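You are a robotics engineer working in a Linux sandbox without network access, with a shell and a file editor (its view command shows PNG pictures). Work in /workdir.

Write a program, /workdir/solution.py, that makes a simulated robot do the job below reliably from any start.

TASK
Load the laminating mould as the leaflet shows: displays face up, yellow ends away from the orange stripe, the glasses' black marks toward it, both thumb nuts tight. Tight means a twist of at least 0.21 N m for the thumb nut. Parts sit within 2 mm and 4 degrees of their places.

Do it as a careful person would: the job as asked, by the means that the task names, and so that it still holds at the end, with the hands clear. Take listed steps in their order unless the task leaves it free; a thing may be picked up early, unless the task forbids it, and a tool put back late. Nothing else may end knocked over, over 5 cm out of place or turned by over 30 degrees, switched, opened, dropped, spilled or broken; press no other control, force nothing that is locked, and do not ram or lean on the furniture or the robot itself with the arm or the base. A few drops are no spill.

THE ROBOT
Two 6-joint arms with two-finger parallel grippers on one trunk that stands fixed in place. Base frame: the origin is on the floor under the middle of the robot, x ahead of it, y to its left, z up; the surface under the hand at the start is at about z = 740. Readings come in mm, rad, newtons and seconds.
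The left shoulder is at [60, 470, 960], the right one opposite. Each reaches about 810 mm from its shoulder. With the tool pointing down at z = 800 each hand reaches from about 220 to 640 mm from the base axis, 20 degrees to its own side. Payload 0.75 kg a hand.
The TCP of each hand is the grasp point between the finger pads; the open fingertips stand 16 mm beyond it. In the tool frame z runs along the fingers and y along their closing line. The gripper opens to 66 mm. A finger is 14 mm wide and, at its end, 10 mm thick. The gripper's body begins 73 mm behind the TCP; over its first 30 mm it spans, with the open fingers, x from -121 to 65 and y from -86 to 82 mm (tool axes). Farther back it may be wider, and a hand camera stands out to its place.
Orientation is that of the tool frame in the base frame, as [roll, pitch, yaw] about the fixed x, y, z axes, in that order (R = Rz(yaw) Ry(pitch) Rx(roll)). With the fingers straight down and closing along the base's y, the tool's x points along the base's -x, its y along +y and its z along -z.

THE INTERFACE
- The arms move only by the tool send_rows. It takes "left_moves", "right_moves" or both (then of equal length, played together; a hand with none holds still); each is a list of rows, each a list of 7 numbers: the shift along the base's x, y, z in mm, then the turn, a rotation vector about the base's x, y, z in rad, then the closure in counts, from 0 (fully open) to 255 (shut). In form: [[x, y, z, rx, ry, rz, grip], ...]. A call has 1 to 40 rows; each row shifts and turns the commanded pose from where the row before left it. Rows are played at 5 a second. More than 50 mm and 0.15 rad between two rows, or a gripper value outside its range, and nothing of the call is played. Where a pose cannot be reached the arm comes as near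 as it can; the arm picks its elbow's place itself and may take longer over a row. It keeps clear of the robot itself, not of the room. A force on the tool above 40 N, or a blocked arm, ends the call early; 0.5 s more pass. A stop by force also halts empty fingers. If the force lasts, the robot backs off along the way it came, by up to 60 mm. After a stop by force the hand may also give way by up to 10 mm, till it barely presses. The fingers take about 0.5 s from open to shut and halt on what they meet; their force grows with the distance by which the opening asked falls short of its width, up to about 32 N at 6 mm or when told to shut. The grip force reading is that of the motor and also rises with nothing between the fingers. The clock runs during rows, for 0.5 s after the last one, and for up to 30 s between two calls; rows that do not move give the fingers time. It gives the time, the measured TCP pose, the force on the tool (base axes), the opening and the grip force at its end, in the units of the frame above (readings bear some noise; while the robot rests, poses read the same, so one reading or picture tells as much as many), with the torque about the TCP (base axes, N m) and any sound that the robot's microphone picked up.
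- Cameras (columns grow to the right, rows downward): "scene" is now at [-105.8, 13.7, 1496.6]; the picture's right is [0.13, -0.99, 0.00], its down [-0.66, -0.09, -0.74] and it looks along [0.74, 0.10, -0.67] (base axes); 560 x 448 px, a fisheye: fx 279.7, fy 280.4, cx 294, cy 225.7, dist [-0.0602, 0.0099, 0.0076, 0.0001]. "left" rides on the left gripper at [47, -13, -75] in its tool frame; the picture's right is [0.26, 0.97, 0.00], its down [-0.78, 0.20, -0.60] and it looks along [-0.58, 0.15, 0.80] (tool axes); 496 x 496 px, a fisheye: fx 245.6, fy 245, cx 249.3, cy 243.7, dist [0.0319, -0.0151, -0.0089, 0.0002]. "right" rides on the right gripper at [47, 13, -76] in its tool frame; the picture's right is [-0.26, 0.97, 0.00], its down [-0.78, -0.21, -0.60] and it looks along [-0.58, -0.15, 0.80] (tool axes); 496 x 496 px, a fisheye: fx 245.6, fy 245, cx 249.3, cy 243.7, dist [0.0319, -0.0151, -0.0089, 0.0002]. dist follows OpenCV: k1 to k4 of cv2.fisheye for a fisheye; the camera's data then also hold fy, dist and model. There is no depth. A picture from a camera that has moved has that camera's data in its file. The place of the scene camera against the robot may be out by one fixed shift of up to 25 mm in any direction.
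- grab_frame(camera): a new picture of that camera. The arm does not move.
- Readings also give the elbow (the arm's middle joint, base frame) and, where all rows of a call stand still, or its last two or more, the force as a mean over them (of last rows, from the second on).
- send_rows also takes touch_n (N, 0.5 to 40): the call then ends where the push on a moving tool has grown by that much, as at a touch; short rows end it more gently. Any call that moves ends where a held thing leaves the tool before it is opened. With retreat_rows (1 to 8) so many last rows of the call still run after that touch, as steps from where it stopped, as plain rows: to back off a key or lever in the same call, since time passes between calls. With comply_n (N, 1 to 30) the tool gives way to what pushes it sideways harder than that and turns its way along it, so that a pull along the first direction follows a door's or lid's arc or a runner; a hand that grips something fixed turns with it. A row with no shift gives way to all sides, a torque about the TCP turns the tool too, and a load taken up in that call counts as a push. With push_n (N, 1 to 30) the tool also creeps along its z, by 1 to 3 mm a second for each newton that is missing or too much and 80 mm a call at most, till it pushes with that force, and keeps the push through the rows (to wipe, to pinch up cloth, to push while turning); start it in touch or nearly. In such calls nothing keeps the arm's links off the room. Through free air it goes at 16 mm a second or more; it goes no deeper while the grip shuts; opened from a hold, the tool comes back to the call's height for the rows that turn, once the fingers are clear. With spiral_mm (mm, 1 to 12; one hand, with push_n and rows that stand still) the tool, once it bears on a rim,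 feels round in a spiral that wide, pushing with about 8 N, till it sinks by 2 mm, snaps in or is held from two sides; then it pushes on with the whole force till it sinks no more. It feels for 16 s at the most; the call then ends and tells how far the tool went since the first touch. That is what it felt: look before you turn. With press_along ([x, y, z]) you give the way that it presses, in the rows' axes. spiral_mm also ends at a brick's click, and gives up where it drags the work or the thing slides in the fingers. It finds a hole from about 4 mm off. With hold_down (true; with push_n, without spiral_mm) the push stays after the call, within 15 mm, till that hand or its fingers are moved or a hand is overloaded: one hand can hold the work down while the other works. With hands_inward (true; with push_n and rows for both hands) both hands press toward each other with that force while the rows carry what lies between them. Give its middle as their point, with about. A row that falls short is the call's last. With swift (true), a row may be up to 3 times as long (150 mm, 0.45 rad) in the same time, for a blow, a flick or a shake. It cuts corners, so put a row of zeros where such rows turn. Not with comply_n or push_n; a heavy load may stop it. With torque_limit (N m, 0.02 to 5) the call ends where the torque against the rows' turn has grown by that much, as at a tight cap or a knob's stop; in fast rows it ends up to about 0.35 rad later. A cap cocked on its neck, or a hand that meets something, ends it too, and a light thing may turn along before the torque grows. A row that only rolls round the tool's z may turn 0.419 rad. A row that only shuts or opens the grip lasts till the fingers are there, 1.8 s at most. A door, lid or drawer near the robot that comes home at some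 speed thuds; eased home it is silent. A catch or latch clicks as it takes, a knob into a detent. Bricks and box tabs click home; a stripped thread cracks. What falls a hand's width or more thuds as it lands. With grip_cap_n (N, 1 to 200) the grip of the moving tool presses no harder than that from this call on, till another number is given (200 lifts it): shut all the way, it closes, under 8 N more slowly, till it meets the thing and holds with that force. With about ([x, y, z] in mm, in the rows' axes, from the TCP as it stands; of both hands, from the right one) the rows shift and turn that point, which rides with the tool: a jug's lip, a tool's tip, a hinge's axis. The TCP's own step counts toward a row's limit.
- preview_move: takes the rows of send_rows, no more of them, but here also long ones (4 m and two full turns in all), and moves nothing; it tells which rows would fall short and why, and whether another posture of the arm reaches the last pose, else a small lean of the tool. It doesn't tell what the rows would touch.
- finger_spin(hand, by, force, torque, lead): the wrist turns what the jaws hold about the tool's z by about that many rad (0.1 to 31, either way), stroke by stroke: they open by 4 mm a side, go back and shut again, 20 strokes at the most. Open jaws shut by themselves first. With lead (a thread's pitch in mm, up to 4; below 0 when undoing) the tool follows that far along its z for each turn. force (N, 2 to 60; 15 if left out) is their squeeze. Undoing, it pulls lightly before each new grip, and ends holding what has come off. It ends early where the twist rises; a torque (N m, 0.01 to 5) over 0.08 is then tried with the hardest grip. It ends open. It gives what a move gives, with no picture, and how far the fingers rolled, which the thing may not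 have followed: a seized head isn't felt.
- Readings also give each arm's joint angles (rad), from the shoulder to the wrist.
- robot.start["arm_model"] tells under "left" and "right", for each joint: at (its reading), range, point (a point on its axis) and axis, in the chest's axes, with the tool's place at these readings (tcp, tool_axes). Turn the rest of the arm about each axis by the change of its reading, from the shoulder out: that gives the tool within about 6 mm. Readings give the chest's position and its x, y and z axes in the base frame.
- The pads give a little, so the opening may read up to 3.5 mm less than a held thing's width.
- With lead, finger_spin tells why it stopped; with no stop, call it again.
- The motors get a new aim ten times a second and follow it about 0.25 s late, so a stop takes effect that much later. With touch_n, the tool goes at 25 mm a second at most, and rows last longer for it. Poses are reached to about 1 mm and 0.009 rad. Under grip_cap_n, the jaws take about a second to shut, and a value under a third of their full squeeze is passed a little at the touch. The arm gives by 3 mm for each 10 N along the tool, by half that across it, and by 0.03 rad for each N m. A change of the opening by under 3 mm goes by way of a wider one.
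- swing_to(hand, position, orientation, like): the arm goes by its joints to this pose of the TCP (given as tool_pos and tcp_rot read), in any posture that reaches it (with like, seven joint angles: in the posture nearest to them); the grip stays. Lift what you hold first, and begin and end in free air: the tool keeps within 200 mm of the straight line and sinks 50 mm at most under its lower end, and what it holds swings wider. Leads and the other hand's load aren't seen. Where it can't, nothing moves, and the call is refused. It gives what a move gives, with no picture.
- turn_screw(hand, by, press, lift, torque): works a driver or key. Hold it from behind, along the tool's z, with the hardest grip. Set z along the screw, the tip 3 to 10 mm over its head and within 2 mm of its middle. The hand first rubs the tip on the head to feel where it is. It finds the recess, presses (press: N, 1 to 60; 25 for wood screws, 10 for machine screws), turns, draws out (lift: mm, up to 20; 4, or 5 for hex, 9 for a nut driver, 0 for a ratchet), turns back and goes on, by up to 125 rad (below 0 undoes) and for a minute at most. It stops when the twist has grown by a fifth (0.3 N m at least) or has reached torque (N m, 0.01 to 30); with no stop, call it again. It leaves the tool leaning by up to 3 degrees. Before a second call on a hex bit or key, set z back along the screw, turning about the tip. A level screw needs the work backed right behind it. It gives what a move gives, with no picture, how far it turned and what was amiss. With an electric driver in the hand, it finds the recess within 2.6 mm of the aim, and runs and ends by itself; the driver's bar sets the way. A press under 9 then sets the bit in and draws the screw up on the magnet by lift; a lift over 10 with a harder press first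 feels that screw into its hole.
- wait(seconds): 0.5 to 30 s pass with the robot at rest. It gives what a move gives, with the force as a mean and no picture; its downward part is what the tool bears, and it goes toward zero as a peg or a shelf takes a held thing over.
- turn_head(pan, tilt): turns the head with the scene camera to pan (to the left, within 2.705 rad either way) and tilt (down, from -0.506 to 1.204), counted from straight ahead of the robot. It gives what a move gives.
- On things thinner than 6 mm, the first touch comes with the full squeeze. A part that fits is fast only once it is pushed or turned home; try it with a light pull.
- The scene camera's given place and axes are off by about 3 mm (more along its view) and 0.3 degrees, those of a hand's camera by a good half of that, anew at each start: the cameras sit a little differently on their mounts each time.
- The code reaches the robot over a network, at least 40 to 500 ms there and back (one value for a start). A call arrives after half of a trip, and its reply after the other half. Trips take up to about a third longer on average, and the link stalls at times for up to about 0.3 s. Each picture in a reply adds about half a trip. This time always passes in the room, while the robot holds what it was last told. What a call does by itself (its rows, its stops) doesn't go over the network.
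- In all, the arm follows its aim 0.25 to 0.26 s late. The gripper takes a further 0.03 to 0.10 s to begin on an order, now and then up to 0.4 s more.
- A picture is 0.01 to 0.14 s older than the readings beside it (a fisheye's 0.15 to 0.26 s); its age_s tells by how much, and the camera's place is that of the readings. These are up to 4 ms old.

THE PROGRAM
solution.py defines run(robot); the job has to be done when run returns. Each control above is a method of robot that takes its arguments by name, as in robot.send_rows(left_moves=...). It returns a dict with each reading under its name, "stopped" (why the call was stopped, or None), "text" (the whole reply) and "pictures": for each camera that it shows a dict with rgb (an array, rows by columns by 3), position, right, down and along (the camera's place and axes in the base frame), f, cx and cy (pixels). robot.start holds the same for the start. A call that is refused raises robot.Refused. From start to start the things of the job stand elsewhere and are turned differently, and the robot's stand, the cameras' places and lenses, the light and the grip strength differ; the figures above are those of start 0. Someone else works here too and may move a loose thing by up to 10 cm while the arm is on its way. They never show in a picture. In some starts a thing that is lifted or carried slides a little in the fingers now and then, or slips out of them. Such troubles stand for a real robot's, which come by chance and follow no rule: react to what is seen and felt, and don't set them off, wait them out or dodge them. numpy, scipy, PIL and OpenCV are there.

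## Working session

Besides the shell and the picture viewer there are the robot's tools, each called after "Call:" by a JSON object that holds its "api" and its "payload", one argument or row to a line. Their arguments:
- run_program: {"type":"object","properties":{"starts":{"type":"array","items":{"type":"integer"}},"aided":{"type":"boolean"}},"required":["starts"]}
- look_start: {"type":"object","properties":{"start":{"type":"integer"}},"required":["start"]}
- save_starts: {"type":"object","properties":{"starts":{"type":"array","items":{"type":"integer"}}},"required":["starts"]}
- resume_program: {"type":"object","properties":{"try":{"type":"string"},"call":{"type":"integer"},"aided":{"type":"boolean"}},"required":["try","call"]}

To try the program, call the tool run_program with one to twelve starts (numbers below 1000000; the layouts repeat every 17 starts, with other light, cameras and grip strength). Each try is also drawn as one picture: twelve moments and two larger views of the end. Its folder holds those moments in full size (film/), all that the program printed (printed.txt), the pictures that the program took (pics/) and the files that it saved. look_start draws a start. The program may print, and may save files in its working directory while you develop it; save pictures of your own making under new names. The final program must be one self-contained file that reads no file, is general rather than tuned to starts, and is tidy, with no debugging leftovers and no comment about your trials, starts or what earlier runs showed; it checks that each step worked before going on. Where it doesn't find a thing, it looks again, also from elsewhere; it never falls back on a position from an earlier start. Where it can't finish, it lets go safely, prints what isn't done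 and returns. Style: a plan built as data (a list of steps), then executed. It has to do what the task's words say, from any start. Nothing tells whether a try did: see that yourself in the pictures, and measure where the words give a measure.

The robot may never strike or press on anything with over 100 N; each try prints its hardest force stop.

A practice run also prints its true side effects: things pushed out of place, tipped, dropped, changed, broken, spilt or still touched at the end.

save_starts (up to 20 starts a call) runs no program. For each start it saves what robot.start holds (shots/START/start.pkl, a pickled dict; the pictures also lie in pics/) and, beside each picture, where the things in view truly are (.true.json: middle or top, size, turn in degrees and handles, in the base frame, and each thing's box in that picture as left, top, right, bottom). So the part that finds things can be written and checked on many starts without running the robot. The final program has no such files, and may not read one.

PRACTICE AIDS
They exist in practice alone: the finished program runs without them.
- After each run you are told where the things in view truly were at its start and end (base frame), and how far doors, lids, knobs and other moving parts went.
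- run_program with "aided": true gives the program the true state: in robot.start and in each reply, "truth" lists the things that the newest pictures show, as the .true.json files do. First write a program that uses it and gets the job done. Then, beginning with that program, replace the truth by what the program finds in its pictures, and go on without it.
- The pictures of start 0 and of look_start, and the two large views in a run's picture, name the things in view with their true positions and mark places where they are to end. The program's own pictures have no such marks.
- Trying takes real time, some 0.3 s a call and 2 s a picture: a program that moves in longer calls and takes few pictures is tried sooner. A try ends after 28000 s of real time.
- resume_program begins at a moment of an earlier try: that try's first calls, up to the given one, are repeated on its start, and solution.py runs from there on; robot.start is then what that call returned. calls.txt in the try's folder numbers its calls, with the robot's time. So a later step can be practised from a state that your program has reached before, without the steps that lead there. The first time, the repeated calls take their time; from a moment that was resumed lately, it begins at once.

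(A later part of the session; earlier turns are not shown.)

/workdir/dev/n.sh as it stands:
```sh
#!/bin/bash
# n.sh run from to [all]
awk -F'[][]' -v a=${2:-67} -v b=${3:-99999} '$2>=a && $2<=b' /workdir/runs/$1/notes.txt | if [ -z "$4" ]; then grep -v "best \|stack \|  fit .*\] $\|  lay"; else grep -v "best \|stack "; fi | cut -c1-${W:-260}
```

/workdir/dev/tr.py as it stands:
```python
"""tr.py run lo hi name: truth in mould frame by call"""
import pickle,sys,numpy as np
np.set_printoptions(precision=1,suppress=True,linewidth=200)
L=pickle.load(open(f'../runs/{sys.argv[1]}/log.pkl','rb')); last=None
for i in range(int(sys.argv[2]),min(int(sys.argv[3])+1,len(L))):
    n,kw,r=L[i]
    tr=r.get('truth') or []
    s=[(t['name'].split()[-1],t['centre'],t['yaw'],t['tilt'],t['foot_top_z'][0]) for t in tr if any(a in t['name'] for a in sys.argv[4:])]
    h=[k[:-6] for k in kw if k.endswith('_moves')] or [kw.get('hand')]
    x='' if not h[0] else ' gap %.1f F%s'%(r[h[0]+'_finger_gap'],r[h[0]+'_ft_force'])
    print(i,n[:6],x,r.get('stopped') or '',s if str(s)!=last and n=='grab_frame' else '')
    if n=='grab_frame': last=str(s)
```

```bash
cd /workdir/dev && python v2.py 016_1:235,237,241,249,251,273,301,304 z=0,0,496; python tr.py 016_start1 233 256 display glass | cut -c1-330
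```

```text
233 grab_f   [('display', [660.0, 384.0, 741.0], -176.0, 0, 740.0), ('display', [376.0, 87.0, 769.0], -90.0, 0, 768.0), ('glass', [566.0, 346.0, 752.0], -6.0, 0, 751.0), ('glass', [551.0, 183.0, 751.0], 81.0, 9, 744.0)]
234 send_r  gap 65.9 F[-3.1, 0.9, -0.5]  
235 grab_f   
236 send_r  gap 65.9 F[-0.9, -0.2, -0.3]  
237 grab_f   
238 send_r  gap 65.9 F[-8.6, -0.3, 2.7]  
239 send_r  gap 57.5 F[-9.0, -0.1, 1.8]  
240 send_r  gap 57.6 F[-2.1, -0.6, -1.3]  
241 grab_f   [('display', [658.0, 380.0, 754.0], -167.0, 11, 740.0), ('display', [376.0, 87.0, 769.0], -90.0, 0, 768.0), ('glass', [565.0, 346.0, 752.0], -6.0, 0, 751.0), ('glass', [551.0, 183.0, 751.0], 81.0, 9, 744.0)]
242 send_r  gap 42.5 F[3.6, -0.6, 0.2] stopped in row 5 (left hand): the held thing left the tool; the commanded pose is now the measured one 
243 grab_f   [('display', [654.0, 372.0, 741.0], -171.0, 0, 740.0), ('display', [376.0, 87.0, 769.0], -90.0, 0, 768.0), ('glass', [565.0, 346.0, 752.0], -6.0, 0, 751.0), ('glass', [551.0, 183.0, 751.0], 81.0, 9, 744.0)]
244 send_r  gap 0.1 F[3.7, -3.6, 0.0]  
245 send_r  gap 0.1 F[-1.4, 0.6, -0.5]  
246 send_r  gap 65.9 F[0.0, 2.1, -0.3]  
247 send_r  gap 65.9 F[-0.3, -0.3, -1.5]  
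248 send_r  gap 65.9 F[-0.9, 1.1, -1.0]  
249 grab_f   
250 send_r  gap 65.9 F[-1.1, 1.1, -0.1]  
251 grab_f   
252 send_r  gap 65.9 F[0.2, -1.6, -0.3]  
253 grab_f   
254 send_r  gap 65.9 F[-0.9, 0.1, 0.2]  
255 grab_f   
256 send_r  gap 65.9 F[3.0, -0.6, 0.4]  
```

View /workdir/pics/a.png

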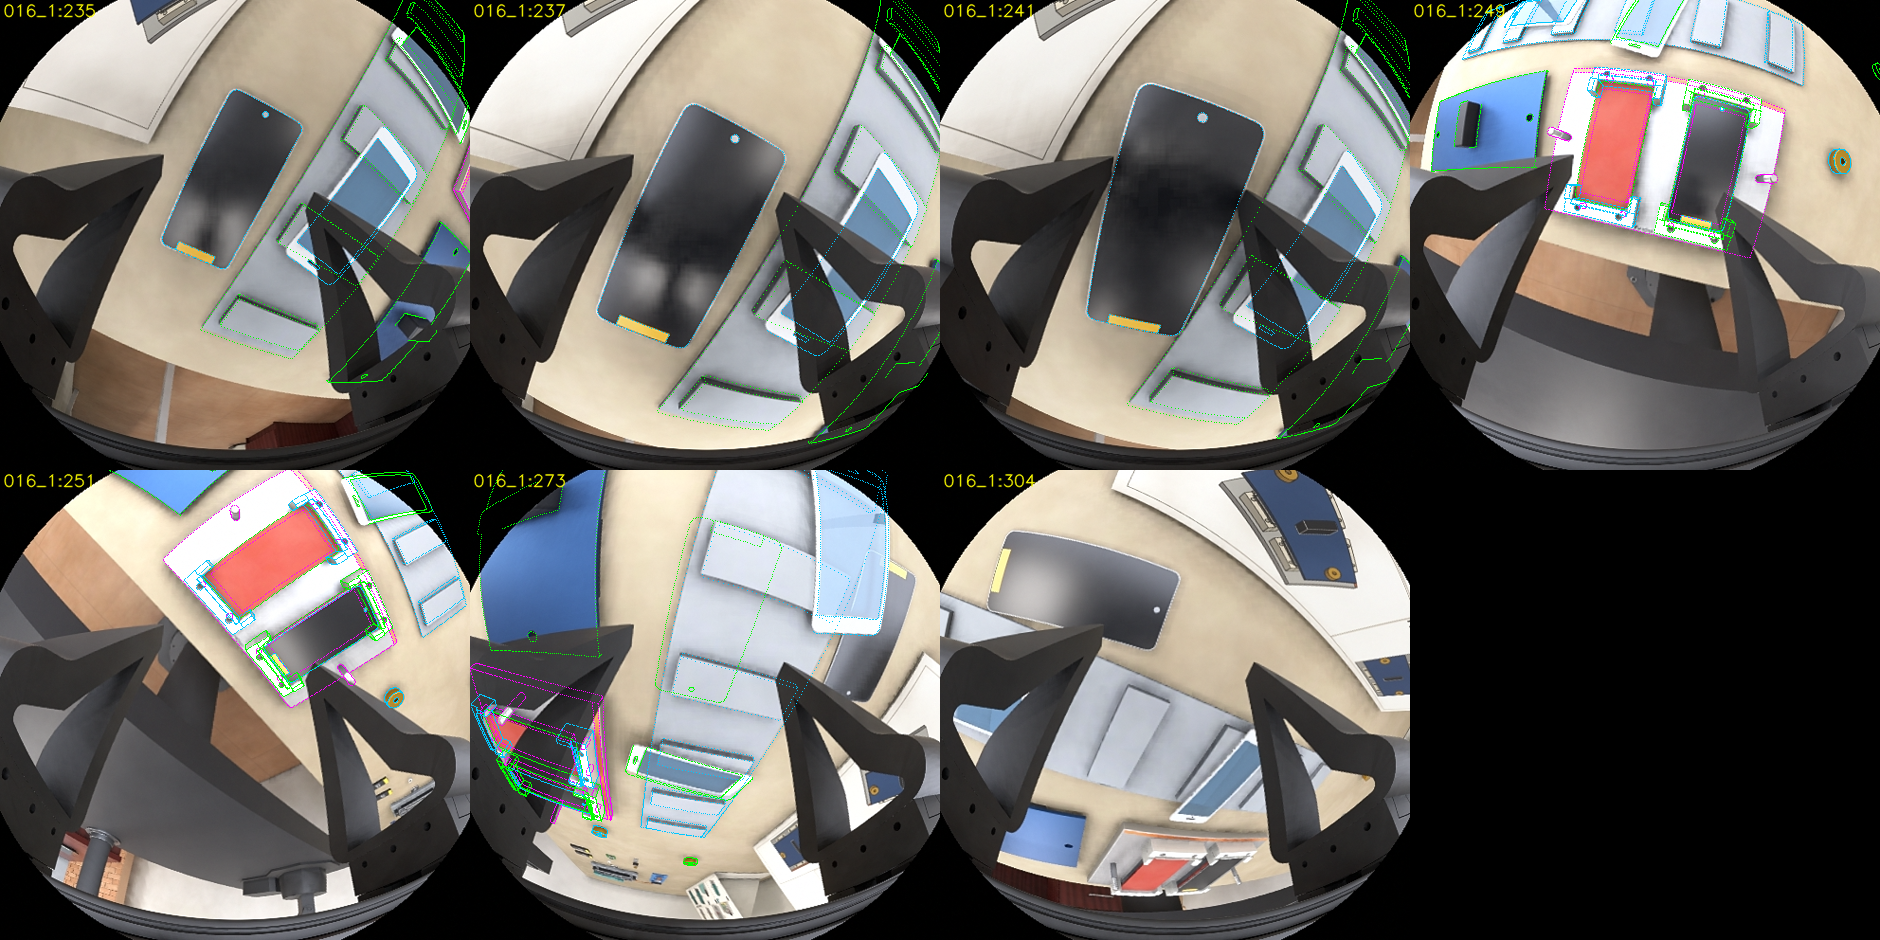

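```bash
cd /workdir/dev && cat replay.py; cat t29.py; cat cache.py | head -50; grep -n "best " ../runs/016_start1/notes.txt | tail -12 | cut -c1-150
```

```text
"""usage: from replay import *; S=load_solution(path); S['_run'](Replay(run))"""
import pickle,glob,numpy as np
class End(BaseException): pass
class Replay:
    Refused=type('Refused',(Exception,),{})
    def __init__(s,run,stop=None,strict=True):
        s.full=pickle.load(open(f'/workdir/runs/{run}/log.pkl','rb')); s.start=s.full[0][2]; s.log=s.full[:1]; s.stop=stop or len(s.full); s.strict=strict
    def __getattr__(s,name):
        def call(**kw):
            n=len(s.log)
            if n>=s.stop: raise End()
            e=s.full[n]
            if s.strict and (e[0]!=name or set(kw)!=set(e[1])): print('diverged at',n,name,list(kw),e[0],list(e[1])); raise End()
            s.log.append(e); return e[2]
        return call
def fmt(a): return ' '.join(np.array2string(x,precision=2,suppress_small=True,max_line_width=200) if isinstance(x,np.ndarray) else '%.2f'%x if isinstance(x,float) else str(x) for x in a)
def program(run,path=None,stop=None,quiet=True):
    src=open(path or f'/workdir/runs/{run}/solution.py').read().split('\nimport pickle as _pickle')[0]
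    import types,sys
    M=types.ModuleType('sol'); sys.modules['sol']=M; G=M.__dict__; exec(compile(src,'sol','exec'),G); R=Replay(run,stop); G['REC']=R; G['describe']=lambda m:''; G['D6']=np.array([1,1,1,57.3,57.3,57.3])
    G['note']=(lambda *a:None) if quiet else (lambda *a:print('[%d]'%(len(R.log)-1),fmt(a)))
    return G,R
from cache import *
from scipy.optimize import linear_sum_assignment
STEPS=[(GUIDE,[[flat(sx*BAY,sy*PIN_Y,DECK,np.pi*(sy>0))] for sx in (-1,1) for sy in (1,-1)]),
 (PAD,[[flat(s*BAY,0,24,y) for y in (0,np.pi)] for s in (-1,1)]),(DISPLAY,[[flat(s*BAY,0,28)] for s in (-1,1)]),(GLASS,[[flat(s*BAY,0,30)] for s in (-1,1)]),
 (PLATE,[[flat(0,0,31,y) for y in (0,np.pi)]]),(NUT,[[flat(s*STUD_X,0,50,y) for y in np.arange(12)*np.pi/6] for s in (-1,1)])]
def desc(m):
    t=m.thing; s=' '+t.kind.name.split()[-1][:3]+'(%d,%d)'%tuple(t.T[:2,3])+m.arm.hand[0].upper()
    if isinstance(m,Shove): d=(t.T@m.to); return s+'SHOVE%.1f[%d,%d,%d]g%d'%(m.risk,*(d[:2,3]-t.T[:2,3]),np.degrees(yaw_of(m.to)),m.gap)
    H=m.hold.after; lean=np.arcsin(H[2,0]); sk=np.degrees(norm(between(m.hold.before,H)[3:])); p=apply(H,[0,0,TIP])
    return s+'%.1f/%.1f'%(m.hold.risk,m.risk)+('l%.2f'%lean if abs(lean)>.01 else '')+('s%d'%sk if sk>1 else '')+('r%.2f'%H[2,1] if abs(H[2,1])>.01 else '')+('>(%d,%d,%d)'%tuple(m.to[:3,3]-[0,0,740]) if not m.final else '')
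for i in [int(a) for a in sys.argv[1:] if a.isdigit()]:
    B,v,cv,V,tr=U(open(f'/workdir/cache/f{i}.pkl','rb')).load(); t0=time.process_time(); out=[]
    for t in B.things: t.shoves=0
    for kind,places in STEPS:
        places=[B.mould.T@np.array(p) for p in places]
        while places:
            things=[t for t in B.all(kind) if t.carrier is None]
            R=[Routes(B,t,*B.covers(t)) for t in things]
            legs=[[r.best(p) for p in places] for r in R]
            C=np.array([[l.risk if l else 12 for l in row] for row in legs])
            a,b=min(zip(*linear_sum_assignment(C)),key=lambda ab:C[ab]+20*len(B.covers(things[ab[0]])))
            t=things[a]; g=places.pop(b); s=''; n=0
            goals=lambda u: g if u is t else B.mould.T@np.array([p for k,ps in STEPS if k is u.kind for q in ps for p in q])
            while n<9:
                u=next(x for x in [t]+B.covers(t) if not x.under)
                m=next_move(B,u,goals,u is not t); n+=1
                if m is None: s+=' NONE '+u.kind.name+str(u.T[:2,3].round()); break
                s+=desc(m); B.uncover(m.thing)
                if isinstance(m,Shove):
                    m.thing.local=m.thing.T@m.to; m.thing.shoves+=1
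                    for o in overlapping(B,m.thing): o.under.append(m.thing)
                elif m.final: break
                else: m.thing.local=m.to
            t.local=g[0]; t.hand_to(B.mould); B.uncover(t)
            if 'v' in sys.argv or (n>1 and kind is not NUT) or m is None or m.risk>3: out.append(s)
    print(i,'%.0fs'%(time.process_time()-t0),' |'.join(out),flush=True)
"""cached survey states: B,scene,views=load_state(i)"""
import pickle,glob,sys,time,numpy as np
import lib
from lib import *
from replay import Replay,End,fmt
lib.note=lambda *a:None
KINDS=[BOARD,REST,MOULD,GUIDE,PAD,DISPLAY,GLASS,PLATE,NUT]
class P(pickle.Pickler):
    def persistent_id(s,o):
        if isinstance(o,Replay): return ('robot',)
        for k in KINDS:
            if o is k: return ('kind',k.name)
            if o is k.shape: return ('shape',k.name)
class U(pickle.Unpickler):
    def persistent_load(s,p):
        if p[0]=='robot': return None
        k=[k for k in KINDS if k.name==p[1]][0]
        return k if p[0]=='kind' else k.shape
def run_of(i): return glob.glob(f'/workdir/runs/01[12]_start{i}')[0].split('/')[-1]
def load_state(i):
    S=U(open(f'/workdir/cache/{i}.pkl','rb')).load()
    for v in [S[1]]+S[2]+S[3]: v.known_ridges={}
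    for t in S[0].things: t.under=[]; t.ends=0.0; t.fresh=False; t.misses=0
    return S
if __name__=='__main__':
  for i in map(int,sys.argv[1:]):
    t=time.process_time(); R=Replay(run_of(i)); B=Bench(R); v=find_mould(B); cv=[]
    for a in B.arms: cv+=calibrate(B,a)
    B.board=overview(B,v,BOARD,np.array([600.0, -600.0]), np.array([900.0, 600.0]), (-1.72, -1.42))
    V=B.survey(LOW,HIGH)
    truth={}
    for n,kw,r in R.full:
        for x in r.get('truth',[]): truth[(x['name'],tuple(x['centre']))]=x
    for a in B.arms: a.reply=None
    P(open(f'/workdir/cache/{i}.pkl','wb')).dump((B,v,cv,V,list(truth.values()))); print(i,len(cv),len(V),round(time.process_time()-t,1))
57:[65] best display 0.79 [535.37 210.7  749.87] [0.79 0.   0.43 0.   0.41 0.43 0.34 0.75]
62:[65] best glass 0.84 [553.8  182.48 751.3 ] [0.84 0.44 0.23 0.36 0.17 0.23 0.32]
68:[65] best display 0.75 [663.2  381.28 736.65] [0.   0.43 0.   0.41 0.43 0.34 0.75]
74:[65] best end guide 0.66 [312.88 -60.51 740.11] [0.6  0.61 0.63 0.66 0.27 0.24 0.22 0.25 0.22 0.24 0.25 0.22]
77:[65] best end guide 0.63 [ 366.1  -133.83  740.13] [0.6  0.61 0.63 0.27 0.24 0.22 0.25 0.22 0.24 0.25 0.22]
82:[65] best thumb nut 0.62 [433.22 -70.64 740.1 ] [0.62 0.6  0.21 0.3  0.29 0.19 0.13 0.09]
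87:[65] best end guide 0.61 [ 532.19 -122.11  740.18] [0.6  0.61 0.27 0.24 0.22 0.25 0.22 0.24 0.25 0.22]
92:[65] best sheet rest 0.60 [565.39 249.3  740.05] [0.6  0.22 0.19 0.41]
97:[65] best thumb nut 0.60 [ 628.88 -162.39  740.13] [0.6  0.21 0.3  0.29 0.19 0.13 0.09]
102:[65] best end guide 0.60 [612.87 -82.06 740.13] [0.6  0.29 0.24 0.22 0.25 0.22 0.24 0.23 0.22]
334:[255] best display 0.65 [533.11 338.71 743.82] [0.59 0.43 0.55 0.48 0.65 0.48 0.63 0.34 0.39 0.5  0.44 0.26 0.57 0.27 0.29 0.48 0.39 0.48]
373:[286] best display 0.81 [657.96 370.93 736.17] [0.81 0.39 0.24 0.55 0.52 0.2  0.34 0.58 0.24 0.33 0.45 0.22 0.5  0.24 0.51 0.49 0.39 0.35]
```

```bash
cd /workdir/dev && W=170 ./n.sh 016_start11 140 210 | grep -v "settled\|lowered\|BAD" | head -40; python v2.py 016_11:190-210 z=0,0,496; python tr.py 016_start11 186 210 glass | cut -c1-230 | grep glass
```

```text
[142] off [ 0.63 -0.13 -0.79  0.07 -0.42 -0.09] 0.69 -1.07 -0.49
[142] MOVE pad(648,417,5.3)L 0.5/0.8 l-0.15 p0,-6,1 =(366,85,23)
[145] MOVE pad(648,417,5.6)L* 0.4/0.7 l-0.15 p0,-6,1 =(366,85,23)
[149] down [-0.31 -1.38 -2.96  0.18  0.17 -0.11] [-6.0, 1.2, 7.9]
[150] closed 57.20 7.80 [-1.12  1.28 -3.45  0.13 -0.05 -0.12]
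[152] in hand 57.20 [ 0.15  1.1  -2.38  0.18 -1.06 -0.27] 0.00
[152] MOVE pad(647,418,19.7)LH 0.0/0.4 l-0.15 r-0.02 p0,-8,3 =(366,85,23)
[158] off [-0.88 -1.75 -0.45 -1.7   0.31  0.17] 2.13 -2.44 1.53
[163] off [-0.78 -1.59  1.21 -0.77  0.14  0.19] 1.95 0.31 2.11
[168] off [-0.7  -1.33  1.46 -0.37  0.62  0.08] 1.57 0.78 2.15
[171] off [-0.49 -1.18  2.84 -4.61 -0.03  0.24] 1.66 -2.21 7.89
[171] TROUBLE the pad is not seated
[171] MOVE pad(367,84,26.8)L 0.0/0.0 p0,0,0 =(366,85,23)
[173] MOVE pad(367,85,27.0)L* 0.0/0.0 p0,0,0 =(366,85,23)
[176] down [ 0.52  0.48  3.1  -0.01  0.02  0.1 ] [1.1, -0.6, 1.6]
[177] closed 57.50 8.00 [ 0.41  0.31  3.1   0.04 -0.01  0.21]
[179] in hand 57.50 [ 0.12 -0.16  3.08  0.47  0.07  0.36] 0.00
[179] MOVE pad(366,85,51.7)LH 0.0/0.0 p0,0,-3 =(366,85,23)
[184] off [ 1.02  0.18 -0.7   0.21 -0.11 -0.06] 1.10 -0.98 -0.43
[187] off [ 0.56  0.03 -1.22 -0.3   0.14  0.04] 0.61 -1.61 -0.83
[187] MOVE gla(645,223,9.6)L 2.6/4.9 l-0.45 p0,-6,3 >(563,360,11)
[189] MOVE gla(645,223,9.9)L* 1.4/3.5 l0.45 s6 r-0.06 p0,-6,1 >(582,376,11)
[195] down [ 0.79  1.85  1.55 -0.01  0.24 -0.25] [-6.5, 3.2, 0.4]
[196] closed 0.00 23.70 [ 3.24  3.72  0.39 -0.4   0.81 -0.3 ]
[198] TROUBLE the fingers missed the glass
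[198] MOVE gla(646,223,9.9)L 2.2/4.9 l-0.60 r0.06 p0,-15,2 >(575,358,11)
[200] MOVE gla(642,249,10.6)L* 3.6/6.3 l-0.45 p0,3,3 >(560,376,11)
[205] down [-2.2  -1.51 -0.77  0.51 -0.68  0.01] [2.4, -1.5, 2.6]
[206] closed 57.30 8.70 [ 0.11  0.07  1.82 -0.07 -0.13 -0.34]
[208] in hand 57.30 [-0.02  0.72  0.86 -0.32  0.03 -0.11] 6.21
[208] MOVE gla(644,249,27.4)LH 0.0/2.7 l-0.44 p0,2,2 >(566,381,11)
[210] MOVE gla(565,381,21.5)LH SHOVE2.0[0,-16,1]g66
[210] END cpu 65.26
187 grab_f   [('glass', [646.0, 224.0, 750.0], 92.0, 8, 740.0), ('glass', [610.0, 36.0, 751.0], 97.0, 12, 740.0)]
200 grab_f   [('glass', [643.0, 251.0, 751.0], 103.0, 9, 740.0), ('glass', [610.0, 36.0, 751.0], 97.0, 12, 740.0)]
208 grab_f   [('glass', [644.0, 250.0, 767.0], 103.0, 8, 756.0), ('glass', [610.0, 36.0, 751.0], 97.0, 12, 740.0)]
210 grab_f   [('glass', [567.0, 382.0, 760.0], 77.0, 9, 750.0), ('glass', [610.0, 36.0, 751.0], 97.0, 12, 740.0)]
```

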